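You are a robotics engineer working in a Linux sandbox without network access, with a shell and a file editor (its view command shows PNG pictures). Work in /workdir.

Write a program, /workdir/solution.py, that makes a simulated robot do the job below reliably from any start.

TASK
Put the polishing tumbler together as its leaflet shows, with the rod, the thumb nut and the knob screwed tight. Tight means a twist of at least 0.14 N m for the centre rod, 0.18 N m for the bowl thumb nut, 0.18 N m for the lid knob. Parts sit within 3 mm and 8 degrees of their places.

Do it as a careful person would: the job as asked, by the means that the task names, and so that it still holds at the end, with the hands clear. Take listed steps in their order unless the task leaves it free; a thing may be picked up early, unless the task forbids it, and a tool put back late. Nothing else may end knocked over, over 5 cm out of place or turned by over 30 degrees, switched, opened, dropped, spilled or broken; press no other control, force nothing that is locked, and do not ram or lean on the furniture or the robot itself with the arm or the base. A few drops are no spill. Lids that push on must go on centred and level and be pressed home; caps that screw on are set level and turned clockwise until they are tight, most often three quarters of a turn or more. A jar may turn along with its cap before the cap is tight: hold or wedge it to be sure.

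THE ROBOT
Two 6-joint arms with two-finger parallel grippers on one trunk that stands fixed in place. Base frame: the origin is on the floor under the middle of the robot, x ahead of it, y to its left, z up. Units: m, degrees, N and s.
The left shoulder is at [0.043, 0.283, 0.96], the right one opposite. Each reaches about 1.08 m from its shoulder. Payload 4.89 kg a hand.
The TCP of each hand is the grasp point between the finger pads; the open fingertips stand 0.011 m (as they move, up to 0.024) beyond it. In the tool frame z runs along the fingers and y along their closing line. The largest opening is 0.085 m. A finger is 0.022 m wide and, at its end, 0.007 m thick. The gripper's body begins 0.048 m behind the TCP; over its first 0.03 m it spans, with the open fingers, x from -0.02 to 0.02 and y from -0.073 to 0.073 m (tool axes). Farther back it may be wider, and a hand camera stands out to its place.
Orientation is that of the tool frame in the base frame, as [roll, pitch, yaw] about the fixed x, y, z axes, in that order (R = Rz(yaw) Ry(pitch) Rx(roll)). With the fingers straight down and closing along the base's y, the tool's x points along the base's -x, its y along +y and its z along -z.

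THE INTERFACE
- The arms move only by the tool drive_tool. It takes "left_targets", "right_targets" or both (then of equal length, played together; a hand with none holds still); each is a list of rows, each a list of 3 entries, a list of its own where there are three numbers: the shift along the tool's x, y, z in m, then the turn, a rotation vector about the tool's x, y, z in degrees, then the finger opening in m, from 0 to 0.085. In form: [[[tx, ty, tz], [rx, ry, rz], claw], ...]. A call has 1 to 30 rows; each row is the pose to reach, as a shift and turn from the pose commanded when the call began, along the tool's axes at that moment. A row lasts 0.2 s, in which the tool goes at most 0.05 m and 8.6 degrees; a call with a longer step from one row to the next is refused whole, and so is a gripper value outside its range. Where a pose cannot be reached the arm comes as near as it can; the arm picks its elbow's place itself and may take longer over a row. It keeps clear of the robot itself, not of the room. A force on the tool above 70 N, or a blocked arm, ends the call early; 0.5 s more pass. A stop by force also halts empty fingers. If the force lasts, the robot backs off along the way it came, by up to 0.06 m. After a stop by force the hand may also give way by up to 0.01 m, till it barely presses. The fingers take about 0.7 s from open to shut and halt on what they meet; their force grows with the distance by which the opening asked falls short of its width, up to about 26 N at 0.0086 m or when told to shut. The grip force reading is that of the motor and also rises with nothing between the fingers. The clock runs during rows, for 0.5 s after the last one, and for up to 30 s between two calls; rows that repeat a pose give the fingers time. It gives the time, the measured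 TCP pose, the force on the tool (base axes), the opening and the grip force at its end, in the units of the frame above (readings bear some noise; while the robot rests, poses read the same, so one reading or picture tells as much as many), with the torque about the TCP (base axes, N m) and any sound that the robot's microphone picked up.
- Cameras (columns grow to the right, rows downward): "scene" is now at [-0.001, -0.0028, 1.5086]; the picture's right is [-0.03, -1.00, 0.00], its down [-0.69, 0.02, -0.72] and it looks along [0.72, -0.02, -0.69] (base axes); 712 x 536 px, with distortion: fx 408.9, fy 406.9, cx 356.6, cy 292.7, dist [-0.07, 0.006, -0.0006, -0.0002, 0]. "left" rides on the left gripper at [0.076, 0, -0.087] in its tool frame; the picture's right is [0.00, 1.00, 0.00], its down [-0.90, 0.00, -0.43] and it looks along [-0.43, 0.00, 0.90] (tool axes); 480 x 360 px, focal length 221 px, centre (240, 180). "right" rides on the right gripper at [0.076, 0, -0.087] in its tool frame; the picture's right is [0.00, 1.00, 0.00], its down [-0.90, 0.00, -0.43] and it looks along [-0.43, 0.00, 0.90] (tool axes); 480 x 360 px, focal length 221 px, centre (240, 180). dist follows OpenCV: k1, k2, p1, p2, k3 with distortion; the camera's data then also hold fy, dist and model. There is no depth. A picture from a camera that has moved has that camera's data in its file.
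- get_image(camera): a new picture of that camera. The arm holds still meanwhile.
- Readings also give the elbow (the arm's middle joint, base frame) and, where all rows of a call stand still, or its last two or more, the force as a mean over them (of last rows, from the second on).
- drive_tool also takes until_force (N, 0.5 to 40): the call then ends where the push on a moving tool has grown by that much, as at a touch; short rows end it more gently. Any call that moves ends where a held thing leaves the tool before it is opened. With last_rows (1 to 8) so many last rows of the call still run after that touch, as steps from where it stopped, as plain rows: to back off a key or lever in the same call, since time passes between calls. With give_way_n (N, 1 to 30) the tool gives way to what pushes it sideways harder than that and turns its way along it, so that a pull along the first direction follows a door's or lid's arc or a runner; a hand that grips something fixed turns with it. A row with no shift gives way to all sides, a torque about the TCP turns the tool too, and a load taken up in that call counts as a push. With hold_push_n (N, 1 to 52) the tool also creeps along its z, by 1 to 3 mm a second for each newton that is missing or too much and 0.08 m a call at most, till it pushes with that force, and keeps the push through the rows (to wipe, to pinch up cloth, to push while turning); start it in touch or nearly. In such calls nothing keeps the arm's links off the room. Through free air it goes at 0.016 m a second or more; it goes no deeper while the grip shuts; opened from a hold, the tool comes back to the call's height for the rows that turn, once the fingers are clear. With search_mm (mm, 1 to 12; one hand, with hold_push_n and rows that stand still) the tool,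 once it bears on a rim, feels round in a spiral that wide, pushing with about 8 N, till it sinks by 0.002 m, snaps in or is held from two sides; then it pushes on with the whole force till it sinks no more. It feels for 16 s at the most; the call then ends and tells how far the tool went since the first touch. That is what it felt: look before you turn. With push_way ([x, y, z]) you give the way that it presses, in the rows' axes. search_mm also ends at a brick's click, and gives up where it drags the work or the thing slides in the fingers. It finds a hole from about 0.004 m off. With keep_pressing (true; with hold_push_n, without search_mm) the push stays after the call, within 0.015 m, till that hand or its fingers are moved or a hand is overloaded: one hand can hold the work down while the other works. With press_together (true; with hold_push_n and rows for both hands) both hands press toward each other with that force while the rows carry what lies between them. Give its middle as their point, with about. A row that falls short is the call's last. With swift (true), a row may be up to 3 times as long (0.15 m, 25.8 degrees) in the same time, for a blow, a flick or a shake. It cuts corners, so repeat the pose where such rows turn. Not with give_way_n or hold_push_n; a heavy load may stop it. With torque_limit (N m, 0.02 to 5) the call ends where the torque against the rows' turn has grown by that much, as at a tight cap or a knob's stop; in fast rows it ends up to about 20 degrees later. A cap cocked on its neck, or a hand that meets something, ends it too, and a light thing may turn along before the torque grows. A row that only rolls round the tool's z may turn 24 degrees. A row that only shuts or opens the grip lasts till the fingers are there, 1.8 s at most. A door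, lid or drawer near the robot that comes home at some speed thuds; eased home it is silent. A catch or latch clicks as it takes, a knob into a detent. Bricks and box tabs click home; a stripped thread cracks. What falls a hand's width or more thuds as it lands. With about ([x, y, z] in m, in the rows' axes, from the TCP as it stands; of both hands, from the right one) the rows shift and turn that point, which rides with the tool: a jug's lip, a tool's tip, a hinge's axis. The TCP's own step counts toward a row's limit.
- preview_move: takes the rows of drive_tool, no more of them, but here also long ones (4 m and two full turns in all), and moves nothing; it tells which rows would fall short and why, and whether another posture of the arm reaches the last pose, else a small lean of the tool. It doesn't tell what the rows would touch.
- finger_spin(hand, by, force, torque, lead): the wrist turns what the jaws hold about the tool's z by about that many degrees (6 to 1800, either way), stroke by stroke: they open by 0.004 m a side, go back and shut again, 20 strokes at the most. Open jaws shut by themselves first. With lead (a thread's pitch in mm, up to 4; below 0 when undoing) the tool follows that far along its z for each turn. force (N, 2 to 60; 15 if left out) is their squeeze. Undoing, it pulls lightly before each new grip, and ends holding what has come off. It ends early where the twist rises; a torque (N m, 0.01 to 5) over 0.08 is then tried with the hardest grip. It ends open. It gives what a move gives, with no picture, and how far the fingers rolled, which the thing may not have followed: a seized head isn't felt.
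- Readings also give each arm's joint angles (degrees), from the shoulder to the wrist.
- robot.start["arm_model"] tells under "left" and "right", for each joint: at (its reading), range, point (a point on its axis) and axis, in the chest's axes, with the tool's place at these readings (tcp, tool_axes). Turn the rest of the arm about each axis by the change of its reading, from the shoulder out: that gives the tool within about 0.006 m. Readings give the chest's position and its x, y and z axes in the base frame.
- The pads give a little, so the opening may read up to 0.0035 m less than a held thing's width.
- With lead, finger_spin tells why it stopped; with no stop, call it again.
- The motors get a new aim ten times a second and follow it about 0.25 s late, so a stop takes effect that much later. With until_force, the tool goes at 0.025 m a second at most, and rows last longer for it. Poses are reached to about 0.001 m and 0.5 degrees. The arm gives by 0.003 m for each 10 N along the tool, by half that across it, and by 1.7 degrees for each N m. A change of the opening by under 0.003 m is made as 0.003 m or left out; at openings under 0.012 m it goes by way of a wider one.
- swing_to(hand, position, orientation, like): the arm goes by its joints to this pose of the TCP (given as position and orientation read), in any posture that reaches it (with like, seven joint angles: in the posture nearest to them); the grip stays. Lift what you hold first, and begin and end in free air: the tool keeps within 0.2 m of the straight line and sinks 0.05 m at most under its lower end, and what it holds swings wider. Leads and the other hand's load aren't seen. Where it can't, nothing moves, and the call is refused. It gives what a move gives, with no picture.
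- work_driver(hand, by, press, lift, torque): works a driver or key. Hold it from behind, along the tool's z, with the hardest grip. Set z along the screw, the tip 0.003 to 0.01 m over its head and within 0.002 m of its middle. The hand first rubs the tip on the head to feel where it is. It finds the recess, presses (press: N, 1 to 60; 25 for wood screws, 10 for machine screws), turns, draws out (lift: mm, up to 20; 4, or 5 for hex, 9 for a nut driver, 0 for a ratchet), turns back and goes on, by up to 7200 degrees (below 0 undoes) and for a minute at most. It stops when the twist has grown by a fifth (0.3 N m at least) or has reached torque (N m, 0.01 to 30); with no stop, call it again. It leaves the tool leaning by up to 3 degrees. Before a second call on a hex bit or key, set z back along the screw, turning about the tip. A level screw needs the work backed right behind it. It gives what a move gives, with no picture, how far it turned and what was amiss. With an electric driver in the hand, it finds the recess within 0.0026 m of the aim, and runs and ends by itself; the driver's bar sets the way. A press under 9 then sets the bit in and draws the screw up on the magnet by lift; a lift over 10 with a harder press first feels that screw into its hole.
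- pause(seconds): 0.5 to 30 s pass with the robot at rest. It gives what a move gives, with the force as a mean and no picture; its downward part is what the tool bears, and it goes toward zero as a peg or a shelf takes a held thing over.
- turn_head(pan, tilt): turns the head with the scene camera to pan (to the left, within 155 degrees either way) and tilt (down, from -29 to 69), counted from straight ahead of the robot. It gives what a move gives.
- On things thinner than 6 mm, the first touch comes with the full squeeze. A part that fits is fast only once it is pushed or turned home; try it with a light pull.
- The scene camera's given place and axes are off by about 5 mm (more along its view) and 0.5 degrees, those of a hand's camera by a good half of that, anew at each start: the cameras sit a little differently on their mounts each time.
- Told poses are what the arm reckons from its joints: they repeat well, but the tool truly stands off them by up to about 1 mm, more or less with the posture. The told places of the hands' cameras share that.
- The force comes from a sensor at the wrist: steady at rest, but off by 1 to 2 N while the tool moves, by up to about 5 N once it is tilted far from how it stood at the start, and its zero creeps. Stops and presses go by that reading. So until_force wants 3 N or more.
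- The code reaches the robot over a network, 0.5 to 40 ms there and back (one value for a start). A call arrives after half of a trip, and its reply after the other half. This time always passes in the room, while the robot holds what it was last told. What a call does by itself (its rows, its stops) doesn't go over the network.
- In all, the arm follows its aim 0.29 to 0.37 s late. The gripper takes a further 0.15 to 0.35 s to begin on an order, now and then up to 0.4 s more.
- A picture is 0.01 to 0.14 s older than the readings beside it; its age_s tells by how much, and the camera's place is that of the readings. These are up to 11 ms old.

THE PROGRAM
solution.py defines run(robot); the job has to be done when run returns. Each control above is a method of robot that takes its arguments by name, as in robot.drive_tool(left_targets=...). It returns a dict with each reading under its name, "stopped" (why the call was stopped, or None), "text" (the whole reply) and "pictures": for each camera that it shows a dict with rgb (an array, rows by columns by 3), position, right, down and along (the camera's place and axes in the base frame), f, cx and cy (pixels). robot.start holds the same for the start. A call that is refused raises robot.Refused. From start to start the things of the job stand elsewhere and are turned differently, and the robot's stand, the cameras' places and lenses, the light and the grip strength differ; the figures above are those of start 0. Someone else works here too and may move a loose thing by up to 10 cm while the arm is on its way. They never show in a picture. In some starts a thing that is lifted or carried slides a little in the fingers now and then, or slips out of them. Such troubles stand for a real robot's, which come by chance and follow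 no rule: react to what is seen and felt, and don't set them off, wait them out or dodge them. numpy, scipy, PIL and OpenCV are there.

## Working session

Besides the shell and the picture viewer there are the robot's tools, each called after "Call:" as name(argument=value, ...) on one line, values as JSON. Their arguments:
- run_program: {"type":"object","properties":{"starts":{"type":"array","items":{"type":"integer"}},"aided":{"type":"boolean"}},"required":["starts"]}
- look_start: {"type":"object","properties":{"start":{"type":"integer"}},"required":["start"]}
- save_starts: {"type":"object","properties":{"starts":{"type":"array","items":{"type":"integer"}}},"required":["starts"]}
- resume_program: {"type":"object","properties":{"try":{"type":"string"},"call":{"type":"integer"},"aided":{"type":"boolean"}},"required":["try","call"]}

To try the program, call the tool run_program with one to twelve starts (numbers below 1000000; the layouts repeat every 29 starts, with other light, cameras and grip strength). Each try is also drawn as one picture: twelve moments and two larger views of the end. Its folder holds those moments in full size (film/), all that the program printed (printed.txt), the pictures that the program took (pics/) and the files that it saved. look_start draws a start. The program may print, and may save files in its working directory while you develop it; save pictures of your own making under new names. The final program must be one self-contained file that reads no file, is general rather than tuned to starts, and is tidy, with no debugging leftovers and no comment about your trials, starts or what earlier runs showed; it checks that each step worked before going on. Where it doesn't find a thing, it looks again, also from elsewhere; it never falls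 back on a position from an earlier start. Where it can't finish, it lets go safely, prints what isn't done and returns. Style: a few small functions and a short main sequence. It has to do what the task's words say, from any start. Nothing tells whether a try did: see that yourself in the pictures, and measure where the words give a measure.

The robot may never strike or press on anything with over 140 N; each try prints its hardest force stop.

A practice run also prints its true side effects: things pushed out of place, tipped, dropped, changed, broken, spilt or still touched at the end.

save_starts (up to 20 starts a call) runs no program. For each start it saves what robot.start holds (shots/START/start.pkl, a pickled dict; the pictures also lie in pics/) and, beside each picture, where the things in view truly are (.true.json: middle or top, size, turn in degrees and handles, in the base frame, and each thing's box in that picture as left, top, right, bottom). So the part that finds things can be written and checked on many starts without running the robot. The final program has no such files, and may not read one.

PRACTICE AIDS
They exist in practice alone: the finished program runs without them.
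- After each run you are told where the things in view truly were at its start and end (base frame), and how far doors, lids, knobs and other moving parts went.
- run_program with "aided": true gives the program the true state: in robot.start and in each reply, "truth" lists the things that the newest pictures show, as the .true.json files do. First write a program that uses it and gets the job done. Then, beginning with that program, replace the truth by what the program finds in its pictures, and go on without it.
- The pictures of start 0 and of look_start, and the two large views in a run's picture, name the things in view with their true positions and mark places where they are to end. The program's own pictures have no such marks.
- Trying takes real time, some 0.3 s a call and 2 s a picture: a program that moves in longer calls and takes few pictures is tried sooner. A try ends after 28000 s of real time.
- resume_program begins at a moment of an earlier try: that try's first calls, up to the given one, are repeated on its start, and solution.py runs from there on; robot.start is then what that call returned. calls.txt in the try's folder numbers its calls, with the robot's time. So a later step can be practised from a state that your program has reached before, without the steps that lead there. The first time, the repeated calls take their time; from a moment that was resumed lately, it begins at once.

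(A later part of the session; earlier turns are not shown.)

```bash
cd /workdir; cut -c1-220 runs/032_start54/printed.txt | grep -v "^ *$" | head -50
```

```text
[ 696 #10]       r drive_tool ['until_force'] [840.5 -20.3 156.9] F [0.7, 0.7, 1.1] w 24.8 stopped in row 3 (right hand): touch
[ 697 #11]       r drive_tool ['until_force'] [840.5 -20.3 156.9] F [0.5, 0.8, 1.4] w 24.8 stopped in row 3 (right hand): touch
[ 728 #33]   survey base at [841.4 -20.4   0. ] tilt 0 hd 0 turn 38.8 sc 0.00
[ 728 #33]   survey bowl at [ 870.  -217.4   13.1] tilt 0 hd 0 turn 0.0 sc 0.75
[ 728 #33]   survey lid at [ 688.4 -244.9   13.1] tilt 0 hd 0 turn 0.0 sc 0.83
[ 728 #33]   survey washer at [ 644.1 -388.2   22.1] tilt 0 hd 0 turn 0.0 sc 0.95
[ 728 #33]   survey thumb nut at [ 810.  -371.7   13.6] tilt 0 hd 0 turn 0.0 sc 0.93
[ 728 #33]   survey knob at [ 747.2 -396.1   13. ] tilt 0 hd 0 turn 0.0 sc 0.76
[ 728 #33]   survey centre rod at [1021.4  194.    28.9] tilt 107 hd -83 turn 0.0 sc 0.34
[ 772 #39] gauge right motor plate at [839.6 -22.7  30. ] tilt 0 hd 0 turn 38.8 sc 0.00 | ERR [-0.4  1.3  0.5] tilt 0 turn 39 mount [ 2.8 -1.6  4.5 -1.3  1.3  0.2]
[ 789 #43]       r drive_tool ['until_force'] [840.2 -22.6 165.2] F [0.8, 0.6, 1.3] w 11.9 stopped in row 28 (right hand): touch
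[ 790 #44]       r drive_tool ['until_force'] [840.2 -22.6 165.2] F [1.0, 0.6, 1.0] w 11.9 stopped in row 4 (right hand): touch
[ 790 #44]   FELT centre rod 7.0
[ 790 #45]   seat centre rod at [839.6 -22.7 107. ] tilt 0 hd 0 turn 38.8 sc 0.00 | ERR [-0.4  0.3 -7.5] tilt 0 turn 44
[ 861 #48]       r finger_spin ['hand', 'by', 'force', 'torque', 'lead'] [838.9 -22.3 153.9] F [0.8, 1.0, -0.6] w 38.1 fingers rolled: 1060.0 | strokes: 7
[ 936 #50]       r finger_spin ['hand', 'by', 'force', 'torque', 'lead'] [839.2 -21.8 151.1] F [1.2, 0.5, -0.1] w 38.1 fingers rolled: 1060.0 | strokes: 7
[ 956 #52]       r finger_spin ['hand', 'by', 'force', 'torque', 'lead'] [838.8 -22.  151. ] F [1.4, 0.8, -0.4] w 38.1 fingers rolled: 28.0 | strokes: 2 | stopped: the twist at the wrist rose to the torque asked for
[ 971 #54]       r finger_spin ['hand', 'by', 'force', 'torque', 'lead'] [839.7 -22.3 150.2] F [1.0, 0.1, 0.1] w 38.1 fingers rolled: 0.0 | strokes: 2 | stopped: the twist at the wrist rose to the torque asked for
[ 976 #57]       r drive_tool ['until_force'] [839.4 -23.  158.1] F [1.5, 1.0, 1.1] w 12.9 stopped in row 13 (right hand): touch
[ 977 #58]       r drive_tool ['until_force'] [839.3 -22.9 158. ] F [1.4, 1.3, 0.9] w 12.9 stopped in row 4 (right hand): touch
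[ 977 #58]   FELT centre rod -0.2
[ 977 #59]   seat centre rod at [839.6 -22.7 107. ] tilt 0 hd 0 turn 38.8 sc 0.00 | ERR [ 0.6  0.3 -0.5] tilt 0 turn 42
Stopped: debug stop. Not done: bowl, thumb nut, lid, washer, knob
SUM t=983 real=1059 r7 r-0
```

```bash
cd /workdir; cat runs/02[4-9]*/printed.txt | grep -o -i -E "(sound|heard)[^|]*" | sed 's/[0-9.]\+/N/g' | sort | uniq -c | sort -rn | head; cat runs/02[4-9]*/printed.txt | grep finger_spin | grep -o "stopped.*" | sort | uniq -c; cat runs/028*/printed.txt runs/029*/printed.txt runs/024*/printed.txt | grep TROUBLE | sed 's/.*TROUBLE//; s/row [0-9]*//' | cut -c1-70 | sort | uniq -c | sort -rn; grep -h SUM runs/028*/printed.txt runs/029*/printed.txt | cut -c1-260
```

```text
     14 heard: thud 
      2 stopped: it turns too hard, or the strokes slip, at about 0.10 N m
      1 stopped: it turns too hard, or the strokes slip, at about 0.12 N m
      1 stopped: the grip shut on nothing
    206 stopped: the twist at the wrist rose to the torque asked for
     33  DROP
     31  the centre rod is not where it was
     23  stopped in  (right hand): the held thing left the tool; the commanded
     15  the spring did not go home
     10  the thumb nut is not where it was
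     10  the spring is not where it was
      9  the cushion is not where it was
      9  stopped in  (right hand): the arm was blocked; the commanded pose is 
      6  the fingers missed the spring
      4  stopped in  (right hand): the arm was blocked (forearm on something o
      3  the spring is not to be seen
      3  the fingers missed the thumb nut
      3  stopped in  (left hand): the held thing left the tool; the commanded 
      3  no hand gets at the cushion
      2  no hand gets at the thumb nut
      2  no hand gets at the centre rod
      1  the tumbler is not where it was
      1  the thumb nut is not on its seat
      1  the thumb nut did not go home
      1  the motor plate did not go home
      1  the fingers met something on their way to the washer
      1  the fingers met something on their way to the centre rod
SUM t=1386 real=2208 s0x2 s-1x2 p-1 c-0 r-0 b0 n0 l0 w0 k0
SUM t=1380 real=2359 s0x4 p0 c1 r-1 b0 n-0 l-0 w-1 k-0
SUM t=1332 real=2241 s0x3 s-1 p0 c0 r-0 b0 n0 l0 w-0 k0
SUM t=1408 real=2446 s0x4 p0 c0 r-0 b-0 n-0 l0 w-0 k-0
SUM t=1590 real=2596 s-1x4 p0 c-1 T6:held thing left  r-1 b-1 n-1 l-0 w-0 T11:held thing left  k-1
SUM t=1352 real=2220 s-0x2 s0x2 p0 c0 r-1 b-0 n-0 l-0 w-0 k-0
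SUM t=1679 real=2546 s-1x3 s-0 p-0 c0 r-2 b-0 T8:no hand gets atx2 T8:not where was n-1 l-1 w-1 k-1
SUM t=1408 real=2315 s1x3 s0 p-0 c1 T6:not where was r-0 b1 n0 l1 w1 k1
SUM t=1440 real=2324 s-1 T1:held thing left  s-0x3 p0 c0 r-1 b-1 n-1 l-1 w-1 k-1
SUM t=1531 real=2468 s0x3 s-0 p-0 c0 r-1 b0 T8:held thing left  n-0 l0 w-0 k-0
SUM t=2342 real=3223 s0 s-0x2 s-1 p0 c0 r-1 b0 n-8 T8:not its seat T8:fingers missed T8:not where wasx4 T8:fingers missed T8:not where wasx3 T8:fingers missed T8:not where wasx2
SUM t=1352 real=2206 s1 s0x3 p1 c1 r-1 b0 n-0 l-0 w-0 k-0
SUM t=2356 real=3362 s-2 s-1x3 p-1 c-0 T6:held thing left  T6:not where wasx7 r-1 b0 n-0 l-0 T10:DROP w-0 T11:DROP k-0
SUM t=1652 real=1786 s1x2 T2:DROP s0 s1 T4:DROP p1 T5:held thing left  T5:not where wasx2 T5:no hand gets at T5:not where wasx2 T5:no hand gets at T5:not where wasx3 T5:no hand gets at T5:not where wasx2
SUM t=1945 real=2145 s0 s-0x2 s0 p-1 c0 T6:DROP T6:not where wasx5 T6:no hand gets at T6:not where wasx7
SUM t=1809 real=2437 s-0 T1:fingers missed T1:DROP s-0 s0 T3:DROP s-0 p-0 c-0 r-1 b0 T8:DROP n-0 l-1 T10:DROP w-1 k-0
SUM t=1697 real=2312 s-0 T1:DROP T1:held thing left  s-0x2 s-1 T4:DROP p-0 c0 r-1 b-0 n-0 T9:DROP l-0 T10:DROP w-1 k-0
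SUM t=2507 real=3246 T0:DROP s0 s-0 s0 T3:DROP s0 T4:did not go home p0 T5:DROP c-0 T6:DROP T6:not where wasx2 T6:held thing left  r-1 T7:held thing left  b-0 n-0 l-0 T10:DROP T10:held thing left  T10:fingers met some w-0 T11:DROP k-0
SUM t=2050 real=2572 s-0x2 T2:DROP T2:did not go homex13
SUM t=1928 real=2474 s0 T1:DROP T1:fingers missed s1x2 T3:DROP T3:held thing left  s0 p0 c1 r-1 T7:held thing left  b0 T8:DROP n0 l-0 w0 k0
SUM t=2408 real=3176 T0:fingers missed s-0 s0 s-0 T3:held thing left  s0 p0 c0 T6:not where wasx3 T6:fingers met some T6:not where was T6:held thing left  T6:not where was r-1 T7:DROP b-0 T8:DROP n-0 l-0 w-0 k-0
SUM t=1716 real=2369 T0:DROP s-0x2 s0 s-0 p-0 c-0 T6:DROP r-1 T7:DROP b-0 n-1 l-0 T10:DROP w-0 k-0
SUM t=1634 real=2222 s0 s-0x3 p0 c0 r-1 T7:DROP b0 n0 l0 T10:DROP w0 T11:DROP k-0
SUM t=2444 real=3199 s-0 s-1 s-0 T3:fingers missed s-1 p0 c-0 T6:held thing left  T6:not where wasx3 T6:held thing left  r-1 b-0 T8:held thing left x2 n-1 T9:held thing left  l-1 T10:DROP w-1 k-1
```

```bash
cd /workdir; grep -B3 "TROUBLE the fingers missed the spring" runs/02[4-9]*/printed.txt | cut -c6-190; grep -A3 -B2 "turns too hard" runs/02[4-9]*/printed.txt | sed "s/\['hand.*lead'\]//" | cut -c6-220; grep -l "arm was blocked" runs/02[4-9]*/printed.txt
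```

```text
024_start58/printed.txt-[ 250 #117]   seat spring at [809.7  -7.1  50. ] tilt 0 hd 0 turn -33.5 sc 0.00 | ERR [-0.3 -0.1  0. ] tilt 180 turn 5
024_start58/printed.txt-[ 266 #125] inspect left spring at [826.1  70.1   8.5] tilt 90 hd 90 turn 0.0 sc 0.70 | ERR [-0.9  0.1  0.5] tilt 90 turn 44
024_start58/printed.txt-[ 266 #125]   pick tool tilt 36 roll -94 width 17 open 29 bite 6.2 cost 89
024_start58/printed.txt:[ 279 #129] TROUBLE the fingers missed the spring

024_start69/printed.txt-[ 222 #107]   seat spring at [759.7 -62.   50. ] tilt 0 hd 0 turn 36.5 sc 0.00 | ERR [0.7 0.  0. ] tilt 0 turn 82
024_start69/printed.txt-[ 240 #115] inspect left spring at [771.8  88.9   8.5] tilt 90 hd -91 turn 0.0 sc 0.61 | ERR [1.5 0.9 0.5] tilt 90 turn 44
024_start69/printed.txt-[ 240 #115]   pick tool tilt 45 roll -91 width 17 open 29 bite 5.5 cost 111
024_start69/printed.txt:[ 255 #119] TROUBLE the fingers missed the spring

026_start100/printed.txt-[  91 #41] gauge right base at [864.6 -76.7   0. ] tilt 0 hd 0 turn -34.5 sc 0.00 | ERR [-0.4  0.3  0. ] tilt 0 turn 56 mount [ 2.2 -2.5 -0.5  0.5  0.4  0. ]
026_start100/printed.txt-[ 107 #47] inspect right spring at [753.9  75.5   7. ] tilt 0 hd 0 turn 0.0 sc 0.62 | ERR [-1.1  0.5 -1. ] tilt 0 turn 41
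026_start100/printed.txt-[ 107 #47]   pick tool tilt 0 roll 26 width 17 open 29 bite 15.0 cost 34
026_start100/printed.txt:[ 117 #51] TROUBLE the fingers missed the spring

026_start65/printed.txt-[ 161 #75]   seat spring at [880.7 -51.6  50. ] tilt 0 hd 0 turn -37.5 sc 0.00 | ERR [-0.3 -0.6  0. ] tilt 0 turn 66
026_start65/printed.txt-[ 180 #84] inspect left spring at [683.6 120.4   7. ] tilt 0 hd 0 turn 0.0 sc 0.75 | ERR [ 0.6  0.4 -1. ] tilt 0 turn 49
026_start65/printed.txt-[ 180 #84]   pick tool tilt 0 roll 1 width 17 open 29 bite 15.0 cost 34
026_start65/printed.txt:[ 190 #88] TROUBLE the fingers missed the spring

027_start96/printed.txt-[ 210 #109]   seat spring at [705.4  -4.1  50. ] tilt 0 hd 0 turn -44.0 sc 0.00 | ERR [-0.6  0.9  0. ] tilt 0 turn 49
027_start96/printed.txt-[ 228 #118] inspect right spring at [734.3 138.6   7. ] tilt 0 hd 0 turn 0.0 sc 0.60 | ERR [-1.7  0.6 -1. ] tilt 0 turn 63
027_start96/printed.txt-[ 228 #118]   pick tool tilt 0 roll 1 width 17 open 29 bite 15.0 cost 33
027_start96/printed.txt:[ 236 #122] TROUBLE the fingers missed the spring

027_start98/printed.txt-[  68 #32] gauge left base at [800.3 -31.4   0. ] tilt 0 hd 0 turn 36.2 sc 0.00 | ERR [-0.7 -0.4  0. ] tilt 0 turn 36 mount [ 2.1  2.2  2.8 -1.4  0.6 -0.2]
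027_start98/printed.txt-[  82 #39] inspect left spring at [834.4 367.8  -1. ] tilt 0 hd 0 turn 0.0 sc 0.71 | ERR [-0.6 -0.2 -1. ] tilt 0 turn 60
027_start98/printed.txt-[  82 #39]   pick tool tilt 0 roll 21 width 17 open 29 bite 15.0 cost 33
027_start98/printed.txt:[  91 #43] TROUBLE the fingers missed the spring

027_start99/printed.txt-[  51 #25] gauge right base at [802.3 -86.    0. ] tilt 0 hd 0 turn -38.8 sc 0.00 | ERR [ 0.3 -1.   0. ] tilt 0 turn 51 mount [-1.8 -0.8  0.9 -1.4  0.  -0.1]
027_start99/printed.txt-[  66 #31] inspect right spring at [763.2  88.4   7. ] tilt 0 hd 0 turn 0.0 sc 0.76 | ERR [-0.8 -0.6 -1. ] tilt 0 turn 42
027_start99/printed.txt-[  66 #31]   pick tool tilt 0 roll 27 width 17 open 29 bite 15.0 cost 34
027_start99/printed.txt:[  75 #35] TROUBLE the fingers missed the spring

029_start46/printed.txt-[ 125 #59]   seat spring at [825.8  -3.8  50. ] tilt 0 hd 0 turn 32.0 sc 0.00 | ERR [0.8 0.2 0. ] tilt 0 turn 34
029_start46/printed.txt-[ 144 #68] inspect left spring at [654.7 129.6   7. ] tilt 0 hd 0 turn 0.0 sc 0.69 | ERR [ 0.7  0.6 -1. ] tilt 0 turn 61
029_start46/printed.txt-[ 144 #68]   pick tool tilt 0 roll -59 width 17 open 29 bite 15.0 cost 36
029_start46/printed.txt:[ 154 #72] TROUBLE the fingers missed the spring

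029_start50/printed.txt-[ 190 #97] gauge left base at [805.9  -0.7   0. ] tilt 0 hd 0 turn 38.0 sc 0.00 | ERR [-0.1  0.3  0. ] tilt 0 turn 38 mount [-0.3 -3.8 -0.7  1.5  0.6  0.1]
029_start50/printed.txt-[ 205 #104] inspect left spring at [820.5 188.2   7. ] tilt 0 hd 0 turn 0.0 sc 0.62 | ERR [-0.5 -0.8 -1. ] tilt 0 turn 55
029_start50/printed.txt-[ 205 #104]   pick tool tilt 0 roll -52 width 17 open 29 bite 15.0 cost 34
029_start50/printed.txt:[ 215 #108] TROUBLE the fingers missed the spring

029_start51/printed.txt-[  49 #25] gauge right base at [834.6 -35.2   0. ] tilt 0 hd 0 turn 36.2 sc 0.00 | ERR [ 0.6 -0.2  0. ] tilt 0 turn 37 mount [-1.1 -0.2  4.2  0.2 -0.9 -0.2]
029_start51/printed.txt-[  63 #31] inspect right spring at [693.6  92.6  -1. ] tilt 0 hd 0 turn 0.0 sc 0.67 | ERR [-0.4 -0.4 -1. ] tilt 0 turn 47
029_start51/printed.txt-[  63 #31]   pick tool tilt 10 roll 62 width 17 open 29 bite 13.0 cost 43
029_start51/printed.txt:[  73 #35] TROUBLE the fingers missed the spring

029_start55/printed.txt-[ 219 #115] gauge left base at [ 884.2 -119.8    0. ] tilt 0 hd 0 turn -40.8 sc 0.00 | ERR [-0.8  0.2  0. ] tilt 0 turn 50 mount [ 0.  -1.1 -4.6 -3.  -0.3 -1. ]
029_start55/printed.txt-[ 233 #121] inspect left spring at [874.7  -7.    8.5] tilt 90 hd 84 turn 0.0 sc 0.73 | ERR [-0.8 -0.1  0.5] tilt 90 turn 42
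029_start55/printed.txt-[ 233 #121]   pick tool tilt 36 roll -93 width 17 open 29 bite 6.2 cost 97
029_start55/printed.txt:[ 246 #125] TROUBLE the fingers missed the spring
028_start26/printed.txt-[ 978 #332]   inserted [ 3.7 -2.3 -2.3]
028_start26/printed.txt-[1003 #335]       r finger_spin  [ 885.2 -120.1  172.1] F [0.3, -0.1, -0.1] w 7.1 fingers rolled: 140.0 | strokes: 2 | stopped: the grip shut on nothing
028_start26/printed.txt:[1078 #337]       r finger_spin  [ 885.1 -120.2  171.2] F [-0.5, 0.0, 0.0] w 13.3 fingers rolled: 521.0 | strokes: 10 | stopped: it turns too hard, or the strokes slip, at about 0.12 N m
028_start26/printed.txt:[1153 #339]       r finger_spin  [ 886.2 -120.3  167.8] F [-0.7, -0.4, -0.5] w 13.6 fingers rolled: 521.0 | strokes: 10 | stopped: it turns too hard, or the strokes slip, at about 0.10 N m
028_start26/printed.txt:[1226 #341]       r finger_spin  [ 885.  -120.1  167.2] F [-0.9, 0.4, -0.2] w 13.6 fingers rolled: 505.0 | strokes: 10 | stopped: it turns too hard, or the strokes slip, at about 0.10 N m
028_start26/printed.txt-[1233 #344]   FELT thumb nut -7.9
028_start26/printed.txt-[1233 #344] TROUBLE the thumb nut is not on its seat
028_start26/printed.txt-thumb nut: the thumb nut is not on its seat
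runs/024_start62/printed.txt
```

```bash
cd /workdir/dev; cat main.py debug.py > ../solution.py; grep -n "^_DROP" ../solution.py
```

```text
1232:_DROP = {}; _LATE = 0; _STOP = 99; _DRAG = (); _RESUME = None
```

Call:
run_program(starts=[145,146,147,148,149,150,151,152,153,154,155,156])

```text
start 145: the program ran to its end; ended at 1619 s after 527 calls; force stops 0; side effects: none; picture: runs/033_start145/film.png
truly, at the start (base frame, m): tumbler base middle [0.884, -0.028, 0.771], turned -82.0 degrees; coil spring middle [0.827, 0.085, 0.748], turned 179.0 degrees; coil spring middle [0.879, 0.079, 0.748], turned -179.0 degrees; coil spring middle [0.892, 0.165, 0.763], turned -135.0 degrees; coil spring middle [0.875, 0.24, 0.763], turned -76.0 degrees; motor plate middle [0.965, 0.27, 0.792], turned -90.0 degrees; rubber cushion middle [0.795, 0.27, 0.762], turned -90.0 degrees; tumbler bowl middle [0.933, -0.274, 0.783], turned -88.0 degrees; tumbler lid middle [0.737, -0.247, 0.76], turned 103.0 degrees; lid washer middle [0.749, -0.381, 0.758], turned -87.0 degrees; centre rod middle [1.064, -0.361, 0.752], turned -125.0 degrees; bowl thumb nut middle [0.941, -0.404, 0.755], turned 174.0 degrees; lid knob middle [0.83, -0.415, 0.757], turned -17.0 degrees
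truly, at the end (base frame, m): tumbler base middle [0.849, -0.04, 0.771], turned -83.0 degrees; coil spring middle [0.809, -0.008, 0.805], turned 119.0 degrees; motor plate middle [0.849, -0.04, 0.814], turned -84.0 degrees; tumbler bowl middle [0.849, -0.041, 0.864], turned -69.0 degrees; tumbler lid middle [0.849, -0.041, 0.905], turned 125.0 degrees; centre rod middle [0.849, -0.04, 0.892], turned 108.0 degrees; bowl thumb nut middle [0.849, -0.04, 0.888], turned 105.0 degrees; lid knob middle [0.849, -0.04, 0.932], turned -118.0 degrees
                                                                                                                                                                                                                                                                                                                                                                                                                                                                                                                                                                                                                                                                                                                                                                                                                                                                                                                                                                                                                                                                                                                                                                                                                                                                                                                                                                                                                                                                                                                                                                                                                                                                                                                                                                                                                                                                                                                         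                                                                                                                                                                                                                                                                                                                                                                                                                                                                                                                                                              
SUM t=1619 real=2276 T0:fingers missed s-8 s-1 s-0 s0 s-0 p0 c1 r-2 b-1 T8:held thing left  n-2 l-1 w-1 k-2

start 146: the program ran to its end; ended at 1393 s after 446 calls; force stops 0; side effects: none; picture: runs/033_start146/film.png
truly, at the start (base frame, m): tumbler base middle [0.857, -0.082, 0.771], turned -100.0 degrees; coil spring middle [0.786, 0.043, 0.755], turned 176.0 degrees; coil spring middle [0.85, 0.131, 0.763], turned 171.0 degrees; coil spring middle [0.802, 0.089, 0.763], turned -37.0 degrees; coil spring middle [0.862, 0.042, 0.755], turned 178.0 degrees; motor plate middle [0.915, 0.22, 0.792], turned -90.0 degrees; rubber cushion middle [0.745, 0.22, 0.762], turned -90.0 degrees; tumbler bowl middle [0.93, -0.289, 0.783], turned -91.0 degrees; tumbler lid middle [0.75, -0.287, 0.76], turned -91.0 degrees; lid washer middle [0.709, -0.431, 0.758], turned -91.0 degrees; centre rod middle [0.999, -0.416, 0.76], turned 72.0 degrees; bowl thumb nut middle [0.89, -0.467, 0.755], turned -99.0 degrees; lid knob middle [0.788, -0.45, 0.757], turned -95.0 degrees; bowl board middle [0.84, -0.338, 0.754], turned -91.0 degrees; spring board middle [0.83, 0.18, 0.752], turned -90.0 degrees
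truly, at the end (base frame, m): tumbler base middle [0.857, -0.082, 0.771], turned -100.0 degrees; coil spring middle [0.814, -0.111, 0.805], turned -60.0 degrees; coil spring middle [0.827, -0.039, 0.805], turned 125.0 degrees; motor plate middle [0.857, -0.082, 0.814], turned -99.0 degrees; tumbler bowl middle [0.857, -0.082, 0.864], turned -72.0 degrees; tumbler lid middle [0.857, -0.083, 0.905], turned -70.0 degrees; lid washer middle [0.857, -0.082, 0.92], turned -54.0 degrees; lid knob middle [0.857, -0.082, 0.932], turned 156.0 degrees
                                                                                                                                                                                                                                                                                                                                                                                                                                                                                                                                                                                                                                                                                                                                                                                                                                                                                                                                                                                                                                                                                                                                                                                                                                                                                                                                                                                                                                                                                                                                                                                                                                                                                                                                                                                                                                                                                                                        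                                                                                                                                                                                                                                                                                                                                                                                                                                                                                                                                                                                               
SUM t=1392 real=2111 s0 T1:fingers missed s-8 s1x3 p0 c1 r-0 b1 n1 l0 w0 k1

start 147: the program ran to its end; ended at 1281 s after 395 calls; force stops 0; side effects: none; picture: runs/033_start147/film.png
truly, at the start (base frame, m): tumbler base middle [0.551, -0.53, 0.771], turned -126.0 degrees; coil spring middle [0.55, -0.337, 0.748], turned -51.0 degrees; coil spring middle [0.662, -0.409, 0.763], turned -122.0 degrees; coil spring middle [0.607, -0.355, 0.763], turned -126.0 degrees; coil spring middle [0.744, -0.465, 0.763], turned -139.0 degrees; motor plate middle [0.842, -0.387, 0.792], turned -139.0 degrees; rubber cushion middle [0.73, -0.259, 0.762], turned -139.0 degrees; tumbler bowl middle [0.492, -0.746, 0.783], turned -135.0 degrees; tumbler lid middle [0.364, -0.619, 0.76], turned -135.0 degrees; lid washer middle [0.234, -0.693, 0.758], turned -135.0 degrees; centre rod middle [0.456, -0.86, 0.76], turned -139.0 degrees; bowl thumb nut middle [0.308, -0.822, 0.755], turned -85.0 degrees; lid knob middle [0.287, -0.72, 0.757], turned 131.0 degrees; bowl board middle [0.393, -0.718, 0.754], turned -135.0 degrees; spring board middle [0.756, -0.349, 0.752], turned -139.0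 degrees
truly, at the end (base frame, m): tumbler base middle [0.551, -0.53, 0.771], turned -126.0 degrees; coil spring middle [0.558, -0.582, 0.805], turned -95.0 degrees; coil spring middle [0.602, -0.522, 0.805], turned -132.0 degrees; coil spring middle [0.543, -0.478, 0.805], turned -103.0 degrees; coil spring middle [0.499, -0.538, 0.805], turned -178.0 degrees; motor plate middle [0.551, -0.53, 0.814], turned -126.0 degrees; rubber cushion middle [0.55, -0.531, 0.827], turned -174.0 degrees; tumbler bowl middle [0.551, -0.53, 0.864], turned -112.0 degrees; tumbler lid middle [0.551, -0.53, 0.905], turned -97.0 degrees; lid washer middle [0.551, -0.529, 0.92], turned -97.0 degrees; lid knob middle [0.551, -0.53, 0.932], turned 16.0 degrees; bowl board middle [0.393, -0.718, 0.754], turned -135.0 degrees
                                                                                                                                                                                                                                                                                                                                                                                                                                                                                                                                                                                                                                                                                                                                                                                                                                                                                                                                                                                                                                                                                                                                                                                                                                                                                                                                                                                                                                                                                                                                                                                                                                         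                                                                                                                                                                                                                                                                                                                                                                                                                                                                                                                                                                                                                                                                                                                                                                                                                                                                                               
SUM t=1281 real=1940 s-1x4 p-1 c-0 r-1 b-1 n-1 l-1 w-1 k-1

start 148: the program ran to its end; ended at 1379 s after 428 calls; force stops 0; side effects: none; picture: runs/033_start148/film.png
truly, at the start (base frame, m): tumbler base middle [0.87, -0.015, 0.771], turned -94.0 degrees; coil spring middle [0.742, 0.143, 0.763], turned -84.0 degrees; coil spring middle [0.734, 0.107, 0.763], turned 57.0 degrees; coil spring middle [0.91, 0.13, 0.763], turned 146.0 degrees; coil spring middle [0.788, 0.124, 0.763], turned -173.0 degrees; motor plate middle [0.913, 0.286, 0.792], turned -84.0 degrees; rubber cushion middle [0.744, 0.269, 0.762], turned -84.0 degrees; tumbler bowl middle [0.925, -0.23, 0.783], turned -90.0 degrees; tumbler lid middle [0.745, -0.23, 0.76], turned -90.0 degrees; lid washer middle [0.705, -0.375, 0.758], turned -90.0 degrees; centre rod middle [1.033, -0.4, 0.752], turned -72.0 degrees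; bowl thumb nut middle [0.801, -0.423, 0.751], turned 36.0 degrees; lid knob middle [0.764, -0.359, 0.757], turned -137.0 degrees; spring board middle [0.833, 0.238, 0.752], turned -84.0 degrees; bowl board middle [0.835, -0.28, 0.754], turned -90.0 degrees
truly, at the end (base frame, m): tumbler base middle [0.84, -0.026, 0.771], turned -94.0 degrees; coil spring middle [0.8, -0.06, 0.805], turned 171.0 degrees; coil spring middle [0.806, 0.014, 0.805], turned 140.0 degrees; motor plate middle [0.84, -0.026, 0.814], turned -94.0 degrees; rubber cushion middle [0.839, -0.025, 0.827], turned -104.0 degrees; tumbler bowl middle [0.841, -0.025, 0.864], turned -81.0 degrees; tumbler lid middle [0.84, -0.026, 0.905], turned -81.0 degrees; lid knob middle [0.84, -0.026, 0.932], turned 86.0 degrees
                                                                                                                                                                                                                                                                                                                                                                                                                                                                                                                                                                                                                                                                                                                                                                                                                                                                                                                                                                                                                                                                                                                                                                                                                                                                                                                                                                                                                                                                                                                                                                                                                                                         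                                                                                                                                                                                                                                                                                                                                                                                                                                                                                                                                                                                                                                                                                                                                                                                                                                                                         
SUM t=1379 real=2105 s-1 s0 s-0x2 p-0 c0 r-1 b-1 n-1 l-1 w-1 k-1

start 149: the program ran to its end; ended at 1371 s after 466 calls; force stops 0; side effects: none; picture: runs/033_start149/film.png
truly, at the start (base frame, m): tumbler base middle [0.595, -0.492, 0.771], turned -146.0 degrees; coil spring middle [0.625, -0.295, 0.763], turned -86.0 degrees; coil spring middle [0.655, -0.361, 0.763], turned 164.0 degrees; coil spring middle [0.681, -0.335, 0.763], turned 70.0 degrees; coil spring middle [0.798, -0.443, 0.763], turned -133.0 degrees; motor plate middle [0.887, -0.355, 0.792], turned -133.0 degrees; rubber cushion middle [0.763, -0.239, 0.762], turned -133.0 degrees; tumbler bowl middle [0.514, -0.706, 0.783], turned -133.0 degrees; tumbler lid middle [0.382, -0.584, 0.76], turned -133.0 degrees; lid washer middle [0.254, -0.663, 0.758], turned -133.0 degrees; centre rod middle [0.565, -0.884, 0.753], turned 147.0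 degrees; bowl thumb nut middle [0.405, -0.802, 0.755], turned 133.0 degrees; lid knob middle [0.324, -0.767, 0.757], turned -55.0 degrees; bowl board middle [0.414, -0.681, 0.754], turned -133.0 degrees
truly, at the end (base frame, m): tumbler base middle [0.595, -0.492, 0.771], turned -146.0 degrees; coil spring middle [0.584, -0.544, 0.805], turned -98.0 degrees; coil spring middle [0.606, -0.441, 0.805], turned 101.0 degrees; coil spring middle [0.544, -0.481, 0.805], turned 28.0 degrees; coil spring middle [0.646, -0.503, 0.805], turned -179.0 degrees; motor plate middle [0.595, -0.492, 0.814], turned -146.0 degrees; rubber cushion middle [0.594, -0.494, 0.827], turned -161.0 degrees; tumbler bowl middle [0.595, -0.493, 0.864], turned -115.0 degrees; tumbler lid middle [0.594, -0.493, 0.905], turned -115.0 degrees; lid washer middle [0.595, -0.493, 0.92], turned -87.0 degrees; lid knob middle [0.595, -0.492, 0.932], turned -127.0 degrees; bowl board middle [0.414, -0.681, 0.754], turned -133.0 degrees
                                                                                                                                                                                                                                                                                                                                                                                                                                                                                                                                                                                                                                                                                                                                                                                                                                                                                                                                                                                                                                                                                                                                                                                                                                                                                                                                                                                                                                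                                                                                                                                                                                                                                                                                                                                                                                                                                                                                                                                                                                                                                                                                                                                                                                                                                                                                                                                                                                                                                                            
SUM t=1371 real=2052 s-0x2 s0x2 p-0 c-1 r-1 b0 T8:held thing left  n-0 T9:held thing left  l-0 w-0 k-0

start 150: the program ran to its end; ended at 1386 s after 436 calls; force stops 0; side effects: none; picture: runs/033_start150/film.png
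truly, at the start (base frame, m): tumbler base middle [0.844, -0.027, 0.771], turned -99.0 degrees; coil spring middle [0.853, 0.082, 0.748], turned 1.0 degrees; coil spring middle [0.675, 0.143, 0.763], turned -111.0 degrees; coil spring middle [0.889, 0.091, 0.755], turned -95.0 degrees; coil spring middle [0.798, 0.112, 0.763], turned 24.0 degrees; motor plate middle [0.915, 0.27, 0.792], turned -90.0 degrees; rubber cushion middle [0.745, 0.27, 0.762], turned -90.0 degrees; tumbler bowl middle [0.925, -0.23, 0.783], turned -90.0 degrees; tumbler lid middle [0.745, -0.23, 0.76], turned -90.0 degrees; lid washer middle [0.705, -0.375, 0.758], turned -90.0 degrees; centre rod middle [1.019, -0.408, 0.76], turned -22.0 degrees; bowl thumb nut middle [0.921, -0.394, 0.755], turned 63.0 degrees; lid knob middle [0.772, -0.427, 0.753], turned -111.0 degrees; spring board middle [0.83, 0.23, 0.752], turned -90.0 degrees; bowl board middle [0.835, -0.28, 0.754], turned -90.0 degrees
truly, at the end (base frame, m): tumbler base middle [0.845, -0.027, 0.771], turned -99.0 degrees; coil spring middle [0.802, -0.057, 0.805], turned -150.0 degrees; coil spring middle [0.814, 0.016, 0.805], turned -148.0 degrees; motor plate middle [0.845, -0.027, 0.814], turned -99.0 degrees; rubber cushion middle [0.844, -0.027, 0.827], turned -113.0 degrees; tumbler bowl middle [0.844, -0.026, 0.864], turned -69.0 degrees; tumbler lid middle [0.844, -0.027, 0.905], turned -69.0 degrees; lid knob middle [0.845, -0.027, 0.932], turned -142.0 degrees
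                                                                                                                                                                                                                                                                                                                                                                                                                                                                                                                                                                                                                                                                                                                                                                                                                                                                                                                                                                                                                                                                                                                                                                                                                                                                                                                                                                                                                                                                                                                                                                                                                                                                                                                                                                                                                                                                                                                                                                                                                                                                                                                                                                                                                                                                                                                                                                                                                                                                                                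                                                 
SUM t=1386 real=2223 s1x4 p1 c1 r1 b1 n1 l1 w1 k1

start 151: the program ran to its end; ended at 1972 s after 707 calls; force stops 0; side effects: none; picture: runs/033_start151/film.png
truly, at the start (base frame, m): tumbler base middle [0.822, -0.04, 0.771], turned -92.0 degrees; coil spring middle [0.775, 0.167, 0.763], turned -16.0 degrees; coil spring middle [0.628, 0.146, 0.763], turned 62.0 degrees; coil spring middle [0.728, 0.095, 0.755], turned -124.0 degrees; coil spring middle [0.827, 0.082, 0.748], turned 179.0 degrees; motor plate middle [0.865, 0.27, 0.792], turned -90.0 degrees; rubber cushion middle [0.695, 0.27, 0.762], turned -90.0 degrees; tumbler bowl middle [0.876, -0.244, 0.783], turned -90.0 degrees; tumbler lid middle [0.696, -0.244, 0.76], turned -90.0 degrees; lid washer middle [0.656, -0.389, 0.758], turned -90.0 degrees; centre rod middle [1.026, -0.368, 0.752], turned 135.0 degrees; bowl thumb nut middle [0.779, -0.416, 0.755], turned 177.0 degrees; lid knob middle [0.727, -0.374, 0.757], turned -162.0 degrees; bowl board middle [0.786, -0.294, 0.754], turned -90.0 degrees; spring board middle [0.78, 0.23, 0.752], turned -90.0 degrees
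truly, at the end (base frame, m): tumbler base middle [0.822, -0.04, 0.771], turned -92.0 degrees; coil spring middle [0.786, -0.001, 0.805], turned -7.0 degrees; coil spring middle [0.86, -0.005, 0.805], turned -143.0 degrees; coil spring middle [0.783, -0.075, 0.805], turned 66.0 degrees; motor plate middle [0.822, -0.04, 0.814], turned -92.0 degrees; tumbler bowl middle [0.821, -0.04, 0.864], turned -79.0 degrees; tumbler lid middle [0.821, -0.04, 0.905], turned -78.0 degrees; lid knob middle [0.822, -0.04, 0.932], turned 172.0 degrees
                                                                                                                                                                                                                                                                                                                                                                                                                                                                                                                                                                                                                                                                                                                                                                                                                                                                                                                                                                                                                                                                                                                                                                                                                                                                                                                                                                                                                                                                                                                                                                                                                                                                                                                                                                                                                                                                                                                              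                                                                                                                                                                                                                                                                                                                                                                                                                                                              
SUM t=1972 real=2648 s-0 T1:fingers missed s-8 s-0 T2:held thing left  s-7 s1 T3:did not go home s-8 s-0 T4:did not go home p1 c1 T6:held thing left  r-8 r-1 b-0 n-0 l-0 w-0 T11:held thing left  k-0

start 152: the program ran to its end; ended at 1489 s after 473 calls; force stops 0; side effects: none; picture: runs/033_start152/film.png
truly, at the start (base frame, m): tumbler base middle [0.871, -0.008, 0.771], turned -81.0 degrees; coil spring middle [0.753, 0.115, 0.763], turned -157.0 degrees; coil spring middle [0.834, 0.254, 0.763], turned -108.0 degrees; coil spring middle [0.683, 0.12, 0.763], turned 4.0 degrees; coil spring middle [0.841, 0.156, 0.763], turned 165.0 degrees; motor plate middle [0.923, 0.277, 0.792], turned -90.0 degrees; rubber cushion middle [0.753, 0.277, 0.762], turned -90.0 degrees; tumbler bowl middle [0.925, -0.23, 0.783], turned -90.0 degrees; tumbler lid middle [0.745, -0.23, 0.76], turned -90.0 degrees; lid washer middle [0.705, -0.375, 0.758], turned -90.0 degrees; centre rod middle [0.983, -0.351, 0.76], turned 89.0 degrees; bowl thumb nut middle [0.871, -0.349, 0.755], turned 54.0 degrees; lid knob middle [0.873, -0.423, 0.754], turned 70.0 degrees; spring board middle [0.838, 0.237, 0.752], turned -90.0 degrees; bowl board middle [0.835, -0.28, 0.754], turned -90.0 degrees
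truly, at the end (base frame, m): tumbler base middle [0.839, -0.02, 0.771], turned -83.0 degrees; coil spring middle [0.797, 0.011, 0.805], turned -118.0 degrees; motor plate middle [0.839, -0.02, 0.814], turned -81.0 degrees; tumbler bowl middle [0.839, -0.021, 0.864], turned -66.0 degrees; tumbler lid middle [0.839, -0.021, 0.905], turned -69.0 degrees; bowl thumb nut middle [0.839, -0.02, 0.888], turned 5.0 degrees; lid knob middle [0.839, -0.02, 0.932], turned 178.0 degrees
                                                                                                                                                                                                                                                                                                                                                                                                                                                                                                                                                                                                                                                                                                                                                                                                                                                                                                                                                                                                                                                                                                                                                                                                                                                                                                                                                                                                                                                                                                                                                                                                                                                                                                                                                                                                                                                                                                                                                                                           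                                                                                                                                                                                                                                                                                                                                                                                                                                                                                                                           
SUM t=1489 real=2248 s-0x4 p-0 c-0 r-1 b-0 n-0 T9:fingers missed l-0 w-1 k-1

start 153: the program ran to its end; ended at 1365 s after 402 calls; force stops 0; side effects: none; picture: runs/033_start153/film.png
truly, at the start (base frame, m): tumbler base middle [0.852, -0.088, 0.771], turned -81.0 degrees; coil spring middle [0.706, 0.047, 0.748], turned 4.0 degrees; coil spring middle [0.76, 0.042, 0.755], turned -34.0 degrees; coil spring middle [0.803, 0.135, 0.763], turned 124.0 degrees; coil spring middle [0.846, 0.059, 0.748], turned -170.0 degrees; motor plate middle [0.871, 0.255, 0.792], turned -84.0 degrees; rubber cushion middle [0.702, 0.238, 0.762], turned -84.0 degrees; tumbler bowl middle [0.875, -0.28, 0.783], turned -90.0 degrees; tumbler lid middle [0.695, -0.28, 0.76], turned -90.0 degrees; lid washer middle [0.655, -0.425, 0.758], turned -90.0 degrees; centre rod middle [1.01, -0.421, 0.752], turned 27.0 degrees; bowl thumb nut middle [0.714, -0.384, 0.755], turned 91.0 degrees; lid knob middle [0.763, -0.43, 0.757], turned 66.0 degrees; spring board middle [0.791, 0.207, 0.752], turned -84.0 degrees; bowl board middle [0.785, -0.33, 0.754], turned -90.0 degrees
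truly, at the end (base frame, m): tumbler base middle [0.852, -0.088, 0.771], turned -81.0 degrees; coil spring middle [0.81, -0.057, 0.805], turned -12.0 degrees; motor plate middle [0.852, -0.088, 0.814], turned -80.0 degrees; tumbler bowl middle [0.852, -0.088, 0.864], turned -82.0 degrees; tumbler lid middle [0.852, -0.087, 0.905], turned -80.0 degrees; lid knob middle [0.852, -0.088, 0.932], turned -22.0 degrees
                                                                                                                                                                                                                                                                                                                                                                                                                                                                                                                                                                                                                                                                                                                                                                                                                                                                                                                                                                                                                                                                                                                                                                                                                                                                                                                                                                                                                                                                                                                                                                                                                                                                                                                                                                                                                                                                                                                                                                                                                                                          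                                                                                                                                                                                                                                                                                                                                                                                                                                                                              
SUM t=1365 real=2088 s0x3 s-1 p-0 c0 r-1 b0 n-0 l0 w-0 k-0

start 154: the program ran to its end; ended at 1418 s after 458 calls; force stops 0; side effects: none; picture: runs/033_start154/film.png
truly, at the start (base frame, m): tumbler base middle [0.743, -0.041, 0.771], turned -89.0 degrees; coil spring middle [0.804, 0.172, 0.763], turned 19.0 degrees; coil spring middle [0.736, 0.138, 0.763], turned -72.0 degrees; coil spring middle [0.796, 0.123, 0.763], turned 51.0 degrees; coil spring middle [0.843, 0.092, 0.755], turned -76.0 degrees; motor plate middle [0.88, 0.284, 0.792], turned -90.0 degrees; rubber cushion middle [0.71, 0.283, 0.762], turned -90.0 degrees; tumbler bowl middle [0.878, -0.244, 0.783], turned -93.0 degrees; tumbler lid middle [0.698, -0.236, 0.76], turned -93.0 degrees; lid washer middle [0.651, -0.379, 0.758], turned -93.0 degrees; centre rod middle [0.966, -0.409, 0.752], turned -131.0 degrees; bowl thumb nut middle [0.874, -0.411, 0.755], turned 38.0 degrees; lid knob middle [0.769, -0.361, 0.757], turned 156.0 degrees; spring board middle [0.795, 0.243, 0.752], turned -90.0 degrees; bowl board middle [0.786, -0.29, 0.754], turned -93.0 degrees
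truly, at the end (base frame, m): tumbler base middle [0.743, -0.041, 0.771], turned -89.0 degrees; coil spring middle [0.706, -0.078, 0.805], turned -23.0 degrees; coil spring middle [0.706, -0.004, 0.805], turned 25.0 degrees; motor plate middle [0.743, -0.041, 0.814], turned -89.0 degrees; tumbler bowl middle [0.743, -0.04, 0.864], turned -87.0 degrees; tumbler lid middle [0.743, -0.04, 0.905], turned -77.0 degrees; centre rod middle [0.743, -0.041, 0.892], turned 110.0 degrees; lid knob middle [0.743, -0.041, 0.932], turned 37.0 degrees
                                                                                                                                                                                                                                                                                                                                                                                                                                                                                                                                                                                                                                                                                                                                                                                                                                                                                                                                                                                                                                                                                                                                                                                                                                                                                                                                                                                                                                                                                                                                                                                                                                                                                                                                                                                                                                                                                                                            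                                                                                                                                                                                                                                                                                                                                                                                                                                                                                                                                                                                        
SUM t=1418 real=2224 s0x3 s-0 p-0 c0 r-0 b0 n-0 l0 T10:held thing left  w0 k-0

start 155: the program ran to its end; ended at 1333 s after 411 calls; force stops 0; side effects: none; picture: runs/033_start155/film.png
truly, at the start (base frame, m): tumbler base middle [0.777, -0.017, 0.771], turned -87.0 degrees; coil spring middle [0.798, 0.107, 0.763], turned 97.0 degrees; coil spring middle [0.775, 0.174, 0.763], turned 149.0 degrees; coil spring middle [0.757, 0.078, 0.748], turned -4.0 degrees; coil spring middle [0.86, 0.145, 0.763], turned -90.0 degrees; motor plate middle [0.865, 0.27, 0.792], turned -90.0 degrees; rubber cushion middle [0.695, 0.27, 0.762], turned -90.0 degrees; tumbler bowl middle [0.875, -0.23, 0.783], turned -90.0 degrees; tumbler lid middle [0.659, -0.232, 0.76], turned 35.0 degrees; lid washer middle [0.655, -0.375, 0.758], turned -90.0 degrees; centre rod middle [0.928, -0.373, 0.76], turned -83.0 degrees; bowl thumb nut middle [0.839, -0.363, 0.755], turned 30.0 degrees; lid knob middle [0.748, -0.411, 0.757], turned 121.0 degrees; bowl board middle [0.785, -0.28, 0.754], turned -90.0 degrees; spring board middle [0.78, 0.23, 0.752], turned -90.0 degrees
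truly, at the end (base frame, m): tumbler base middle [0.777, -0.017, 0.771], turned -87.0 degrees; coil spring middle [0.742, -0.056, 0.805], turned -69.0 degrees; motor plate middle [0.777, -0.017, 0.814], turned -87.0 degrees; rubber cushion middle [0.777, -0.016, 0.827], turned -117.0 degrees; tumbler bowl middle [0.776, -0.016, 0.864], turned -73.0 degrees; tumbler lid middle [0.776, -0.016, 0.905], turned 52.0 degrees; lid knob middle [0.777, -0.017, 0.932], turned 47.0 degrees
                                                                                                                                                                                                                                                                                                                                                                                                                                                                                                                                                                                                                                                                                                                                                                                                                                                                                                                                                                                                                                                                                                                                                                                                                                                                                                                                                                                                                                                                                                                                                                                                                                                                                                                                                                                                                                                                                                                                                                                      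                                                                                                                                                                                                                                                                                                                                                                                                                                                                                                                                                         
SUM t=1334 real=2169 s0x4 p0 c0 r-1 b0 n0 l1 w0 k-0

start 156: the program ran to its end; ended at 1270 s after 390 calls; force stops 0; side effects: none; picture: runs/033_start156/film.png
truly, at the start (base frame, m): tumbler base middle [0.801, -0.031, 0.771], turned -99.0 degrees; coil spring middle [0.852, 0.166, 0.763], turned 94.0 degrees; coil spring middle [0.693, 0.101, 0.763], turned 165.0 degrees; coil spring middle [0.835, 0.368, 0.755], turned -75.0 degrees; coil spring middle [0.77, 0.073, 0.748], turned -1.0 degrees; motor plate middle [0.922, 0.258, 0.792], turned -91.0 degrees; rubber cushion middle [0.752, 0.261, 0.762], turned -91.0 degrees; tumbler bowl middle [0.925, -0.23, 0.783], turned -90.0 degrees; tumbler lid middle [0.745, -0.23, 0.76], turned -90.0 degrees; lid washer middle [0.705, -0.375, 0.758], turned -90.0 degrees; centre rod middle [1.004, -0.4, 0.752], turned 171.0 degrees; bowl thumb nut middle [0.836, -0.393, 0.755], turned -66.0 degrees; lid knob middle [0.772, -0.356, 0.757], turned -146.0 degrees; bowl board middle [0.835, -0.28, 0.754], turned -90.0 degrees
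truly, at the end (base frame, m): tumbler base middle [0.801, -0.031, 0.771], turned -99.0 degrees; coil spring middle [0.758, -0.061, 0.805], turned -4.0 degrees; coil spring middle [0.77, 0.011, 0.805], turned 157.0 degrees; coil spring middle [0.843, 0.0, 0.805], turned -116.0 degrees; motor plate middle [0.801, -0.031, 0.814], turned -99.0 degrees; rubber cushion middle [0.799, -0.031, 0.827], turned -115.0 degrees; tumbler bowl middle [0.8, -0.031, 0.864], turned -69.0 degrees; tumbler lid middle [0.801, -0.031, 0.905], turned -69.0 degrees; lid knob middle [0.801, -0.031, 0.932], turned 30.0 degrees
                                                                                                                                                                                                                                                                                                                                                                                                                                                                                                                                                                                                                                                                                                                                                                                                                                                                                                                                                                                                                                                                                                                                                                                                                                                                                                                                                                                                                                                                                                                                                                                                                                                                                                                                                                                                                                                          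                                                                                                                                                                                                                                                                                                                                                                                                                                                                                                                                                                                                                                                                             
SUM t=1270 real=1866 s-0x3 s-1 p-0 c0 r-1 b-0 n0 l-0 w-0 k0
```

```bash
cd /workdir; grep -B22 -A1 "TROUBLE.*did not go home" runs/033_start151/printed.txt | grep -v survey | sed "s/drive_tool//; s/(right hand)//; s/(left hand)//" | cut -c1-210
```

```text
[ 367 #184]   lowered [-0.1 -0.4  1.7]
[ 369 #185]       l  ['until_force'] [765.4 -73.1  79.7] F [-2.4, 1.7, 1.1] w 16.3 stopped in row 8 : touch
[ 370 #186]   on post True
[ 370 #186]   inserted [-0.1  0.1  1.7]
[ 378 #190]       l  ['until_force'] [784.3 -74.  105. ] F [-0.8, 0.8, 1.7] w 8.0 stopped in row 12 : touch
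[ 379 #191]       l  ['until_force'] [784.1 -74.1 105. ] F [-0.8, 0.8, 1.3] w 8.0 stopped in row 3 : touch
[ 379 #191]   FELT spring 0.8
[ 397 #200] inspect left spring at [708.4 188.9  16.5] tilt 90 hd -84 turn 0.0 sc 0.65
[ 397 #200]   pick tool tilt 36 roll 57 width 17 open 29 bite 6.2 cost 95
[ 409 #204]   gripped w 16.8 [711.4 161.1  34.8]
[ 423 #210]       l  ['until_force'] [839.6 -78.   95.1] F [-2.9, 2.5, 2.6] w 16.3 stopped in row 16 : touch
[ 424 #211]       l  ['until_force'] [839.5 -78.   95.1] F [-2.1, 2.6, 2.2] w 16.3 stopped in row 3 : touch
[ 424 #211]   lowered [-0.1 -0.1 17.1]
[ 429 #212]       l  ['hold_push_n', 'search_mm', 'push_way'] [837.5 -77.9  83.1] F [-3.0, 2.9, 2.7] w 16.3 the left tool went since the first touch: [-0.0019, -0.0001, -0.0119] | stopped in row 5 : it sank and
[ 430 #213]       l  ['until_force'] [837.3 -77.9  83.1] F [-2.1, 2.9, 2.4] w 16.3 stopped in row 3 : touch
[ 431 #214]       l  ['until_force'] [837.6 -78.   83.1] F [-2.4, 2.8, 2.6] w 16.3 stopped in row 2 : touch
[ 436 #215]       l  ['hold_push_n', 'search_mm', 'push_way'] [837.  -78.3  82.6] F [-2.8, 3.1, 1.7] w 16.3 the left tool went since the first touch: [-0.0005, -0.0005, -0.0005] | stopped in row 5 : it sank and
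[ 437 #216]       l  ['until_force'] [836.9 -78.3  82.6] F [-2.0, 2.8, 2.0] w 16.3 stopped in row 3 : touch
[ 438 #217]       l  ['until_force'] [836.9 -78.3  82.6] F [-2.1, 2.9, 2.1] w 16.3 stopped in row 3 : touch
[ 452 #221]       l  ['until_force'] [694.4  67.7  29.3] F [-2.4, 2.6, 2.1] w 16.3 stopped in row 10 : touch
[ 453 #222]       l  ['until_force'] [694.3  67.7  29.3] F [-2.1, 2.3, 2.7] w 16.3 stopped in row 3 : touch
[ 453 #222]   lowered [-0.4  0.1  6.9]
[ 455 #224] TROUBLE the spring did not go home
spring: the spring did not go home
--
[ 567 #274]       r  ['until_force'] [862.  -97.1  78.6] F [-4.6, -0.1, -0.3] w 16.3 stopped in row 8 : touch
[ 568 #275]   on post True
[ 568 #275]   inserted [ 0.  -0.1  0.2]
[ 575 #279]       r  ['until_force'] [857.2 -77.9 104.1] F [-0.6, -0.1, 0.4] w 7.7 stopped in row 13 : touch
[ 577 #280]       r  ['until_force'] [857.2 -77.9 104.1] F [-0.5, -0.4, 0.9] w 7.7 stopped in row 3 : touch
[ 577 #280]   FELT spring -0.1
[ 596 #288] gauge left base at [822.  -38.6   0. ] tilt 0 hd 0 turn 43.0 sc 0.00 mount [-1.1  2.  -0.6 -1.8  0.4  0.1]
[ 610 #294] inspect left motor plate at [865.  271.3   8. ] tilt 0 hd 0 turn 45.2 sc 0.97
[ 610 #294]   pick tool tilt 0 roll -1 width 32 open 44 bite 15.0 cost 77
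[ 622 #298]   gripped w 32.0 [865.4 271.3  88.6]
[ 634 #302]       l  ['until_force'] [822.6 -39.  117.3] F [-1.3, 0.4, -2.4] w 32.0 stopped in row 30 : touch
[ 636 #303]       l  ['until_force'] [822.6 -39.1 117.3] F [-1.3, 0.9, -2.0] w 32.0 stopped in row 3 : touch
[ 636 #303]   lowered [ 0.2 -0.5  6.7]
[ 653 #304]       l  ['hold_push_n', 'search_mm', 'push_way'] [822.  -37.8 117.2] F [-1.9, 1.3, 3.6] w 32.0 the left tool went since the first touch: [-0.0001, 0.0011, -0.0002]
[ 654 #305]       l  ['until_force'] [822.  -37.8 117.2] F [0.2, 0.4, -0.8] w 32.0 stopped in row 3 : touch
[ 655 #306]       l  ['until_force'] [822.  -37.8 117.2] F [-0.4, 0.4, -1.2] w 32.0 stopped in row 3 : touch
[ 662 #307]       l  ['hold_push_n', 'search_mm', 'push_way'] [823.1 -37.1 117.2] F [-2.5, -0.6, -1.1] w 32.0 the left tool went since the first touch: [0.0011, 0.0009, 0.0001] | stopped in row 5 : it sank and 
[ 664 #308]       l  ['until_force'] [823.  -37.1 117.1] F [-0.7, 0.0, -2.0] w 32.0 stopped in row 3 : touch
[ 665 #309]       l  ['until_force'] [823.  -37.2 117.1] F [-0.6, 0.3, -2.2] w 32.0 stopped in row 3 : touch
[ 675 #313]       l  ['until_force'] [866.1 271.1  95.4] F [-0.4, 0.6, -1.5] w 32.0 stopped in row 10 : touch
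[ 676 #314]       l  ['until_force'] [866.2 271.1  95.4] F [-0.5, 0.7, -2.2] w 32.0 stopped in row 3 : touch
[ 676 #314]   lowered [ 0.8 -0.2  6.8]
[ 679 #316] TROUBLE the motor plate did not go home
motor plate: the motor plate did not go home
```

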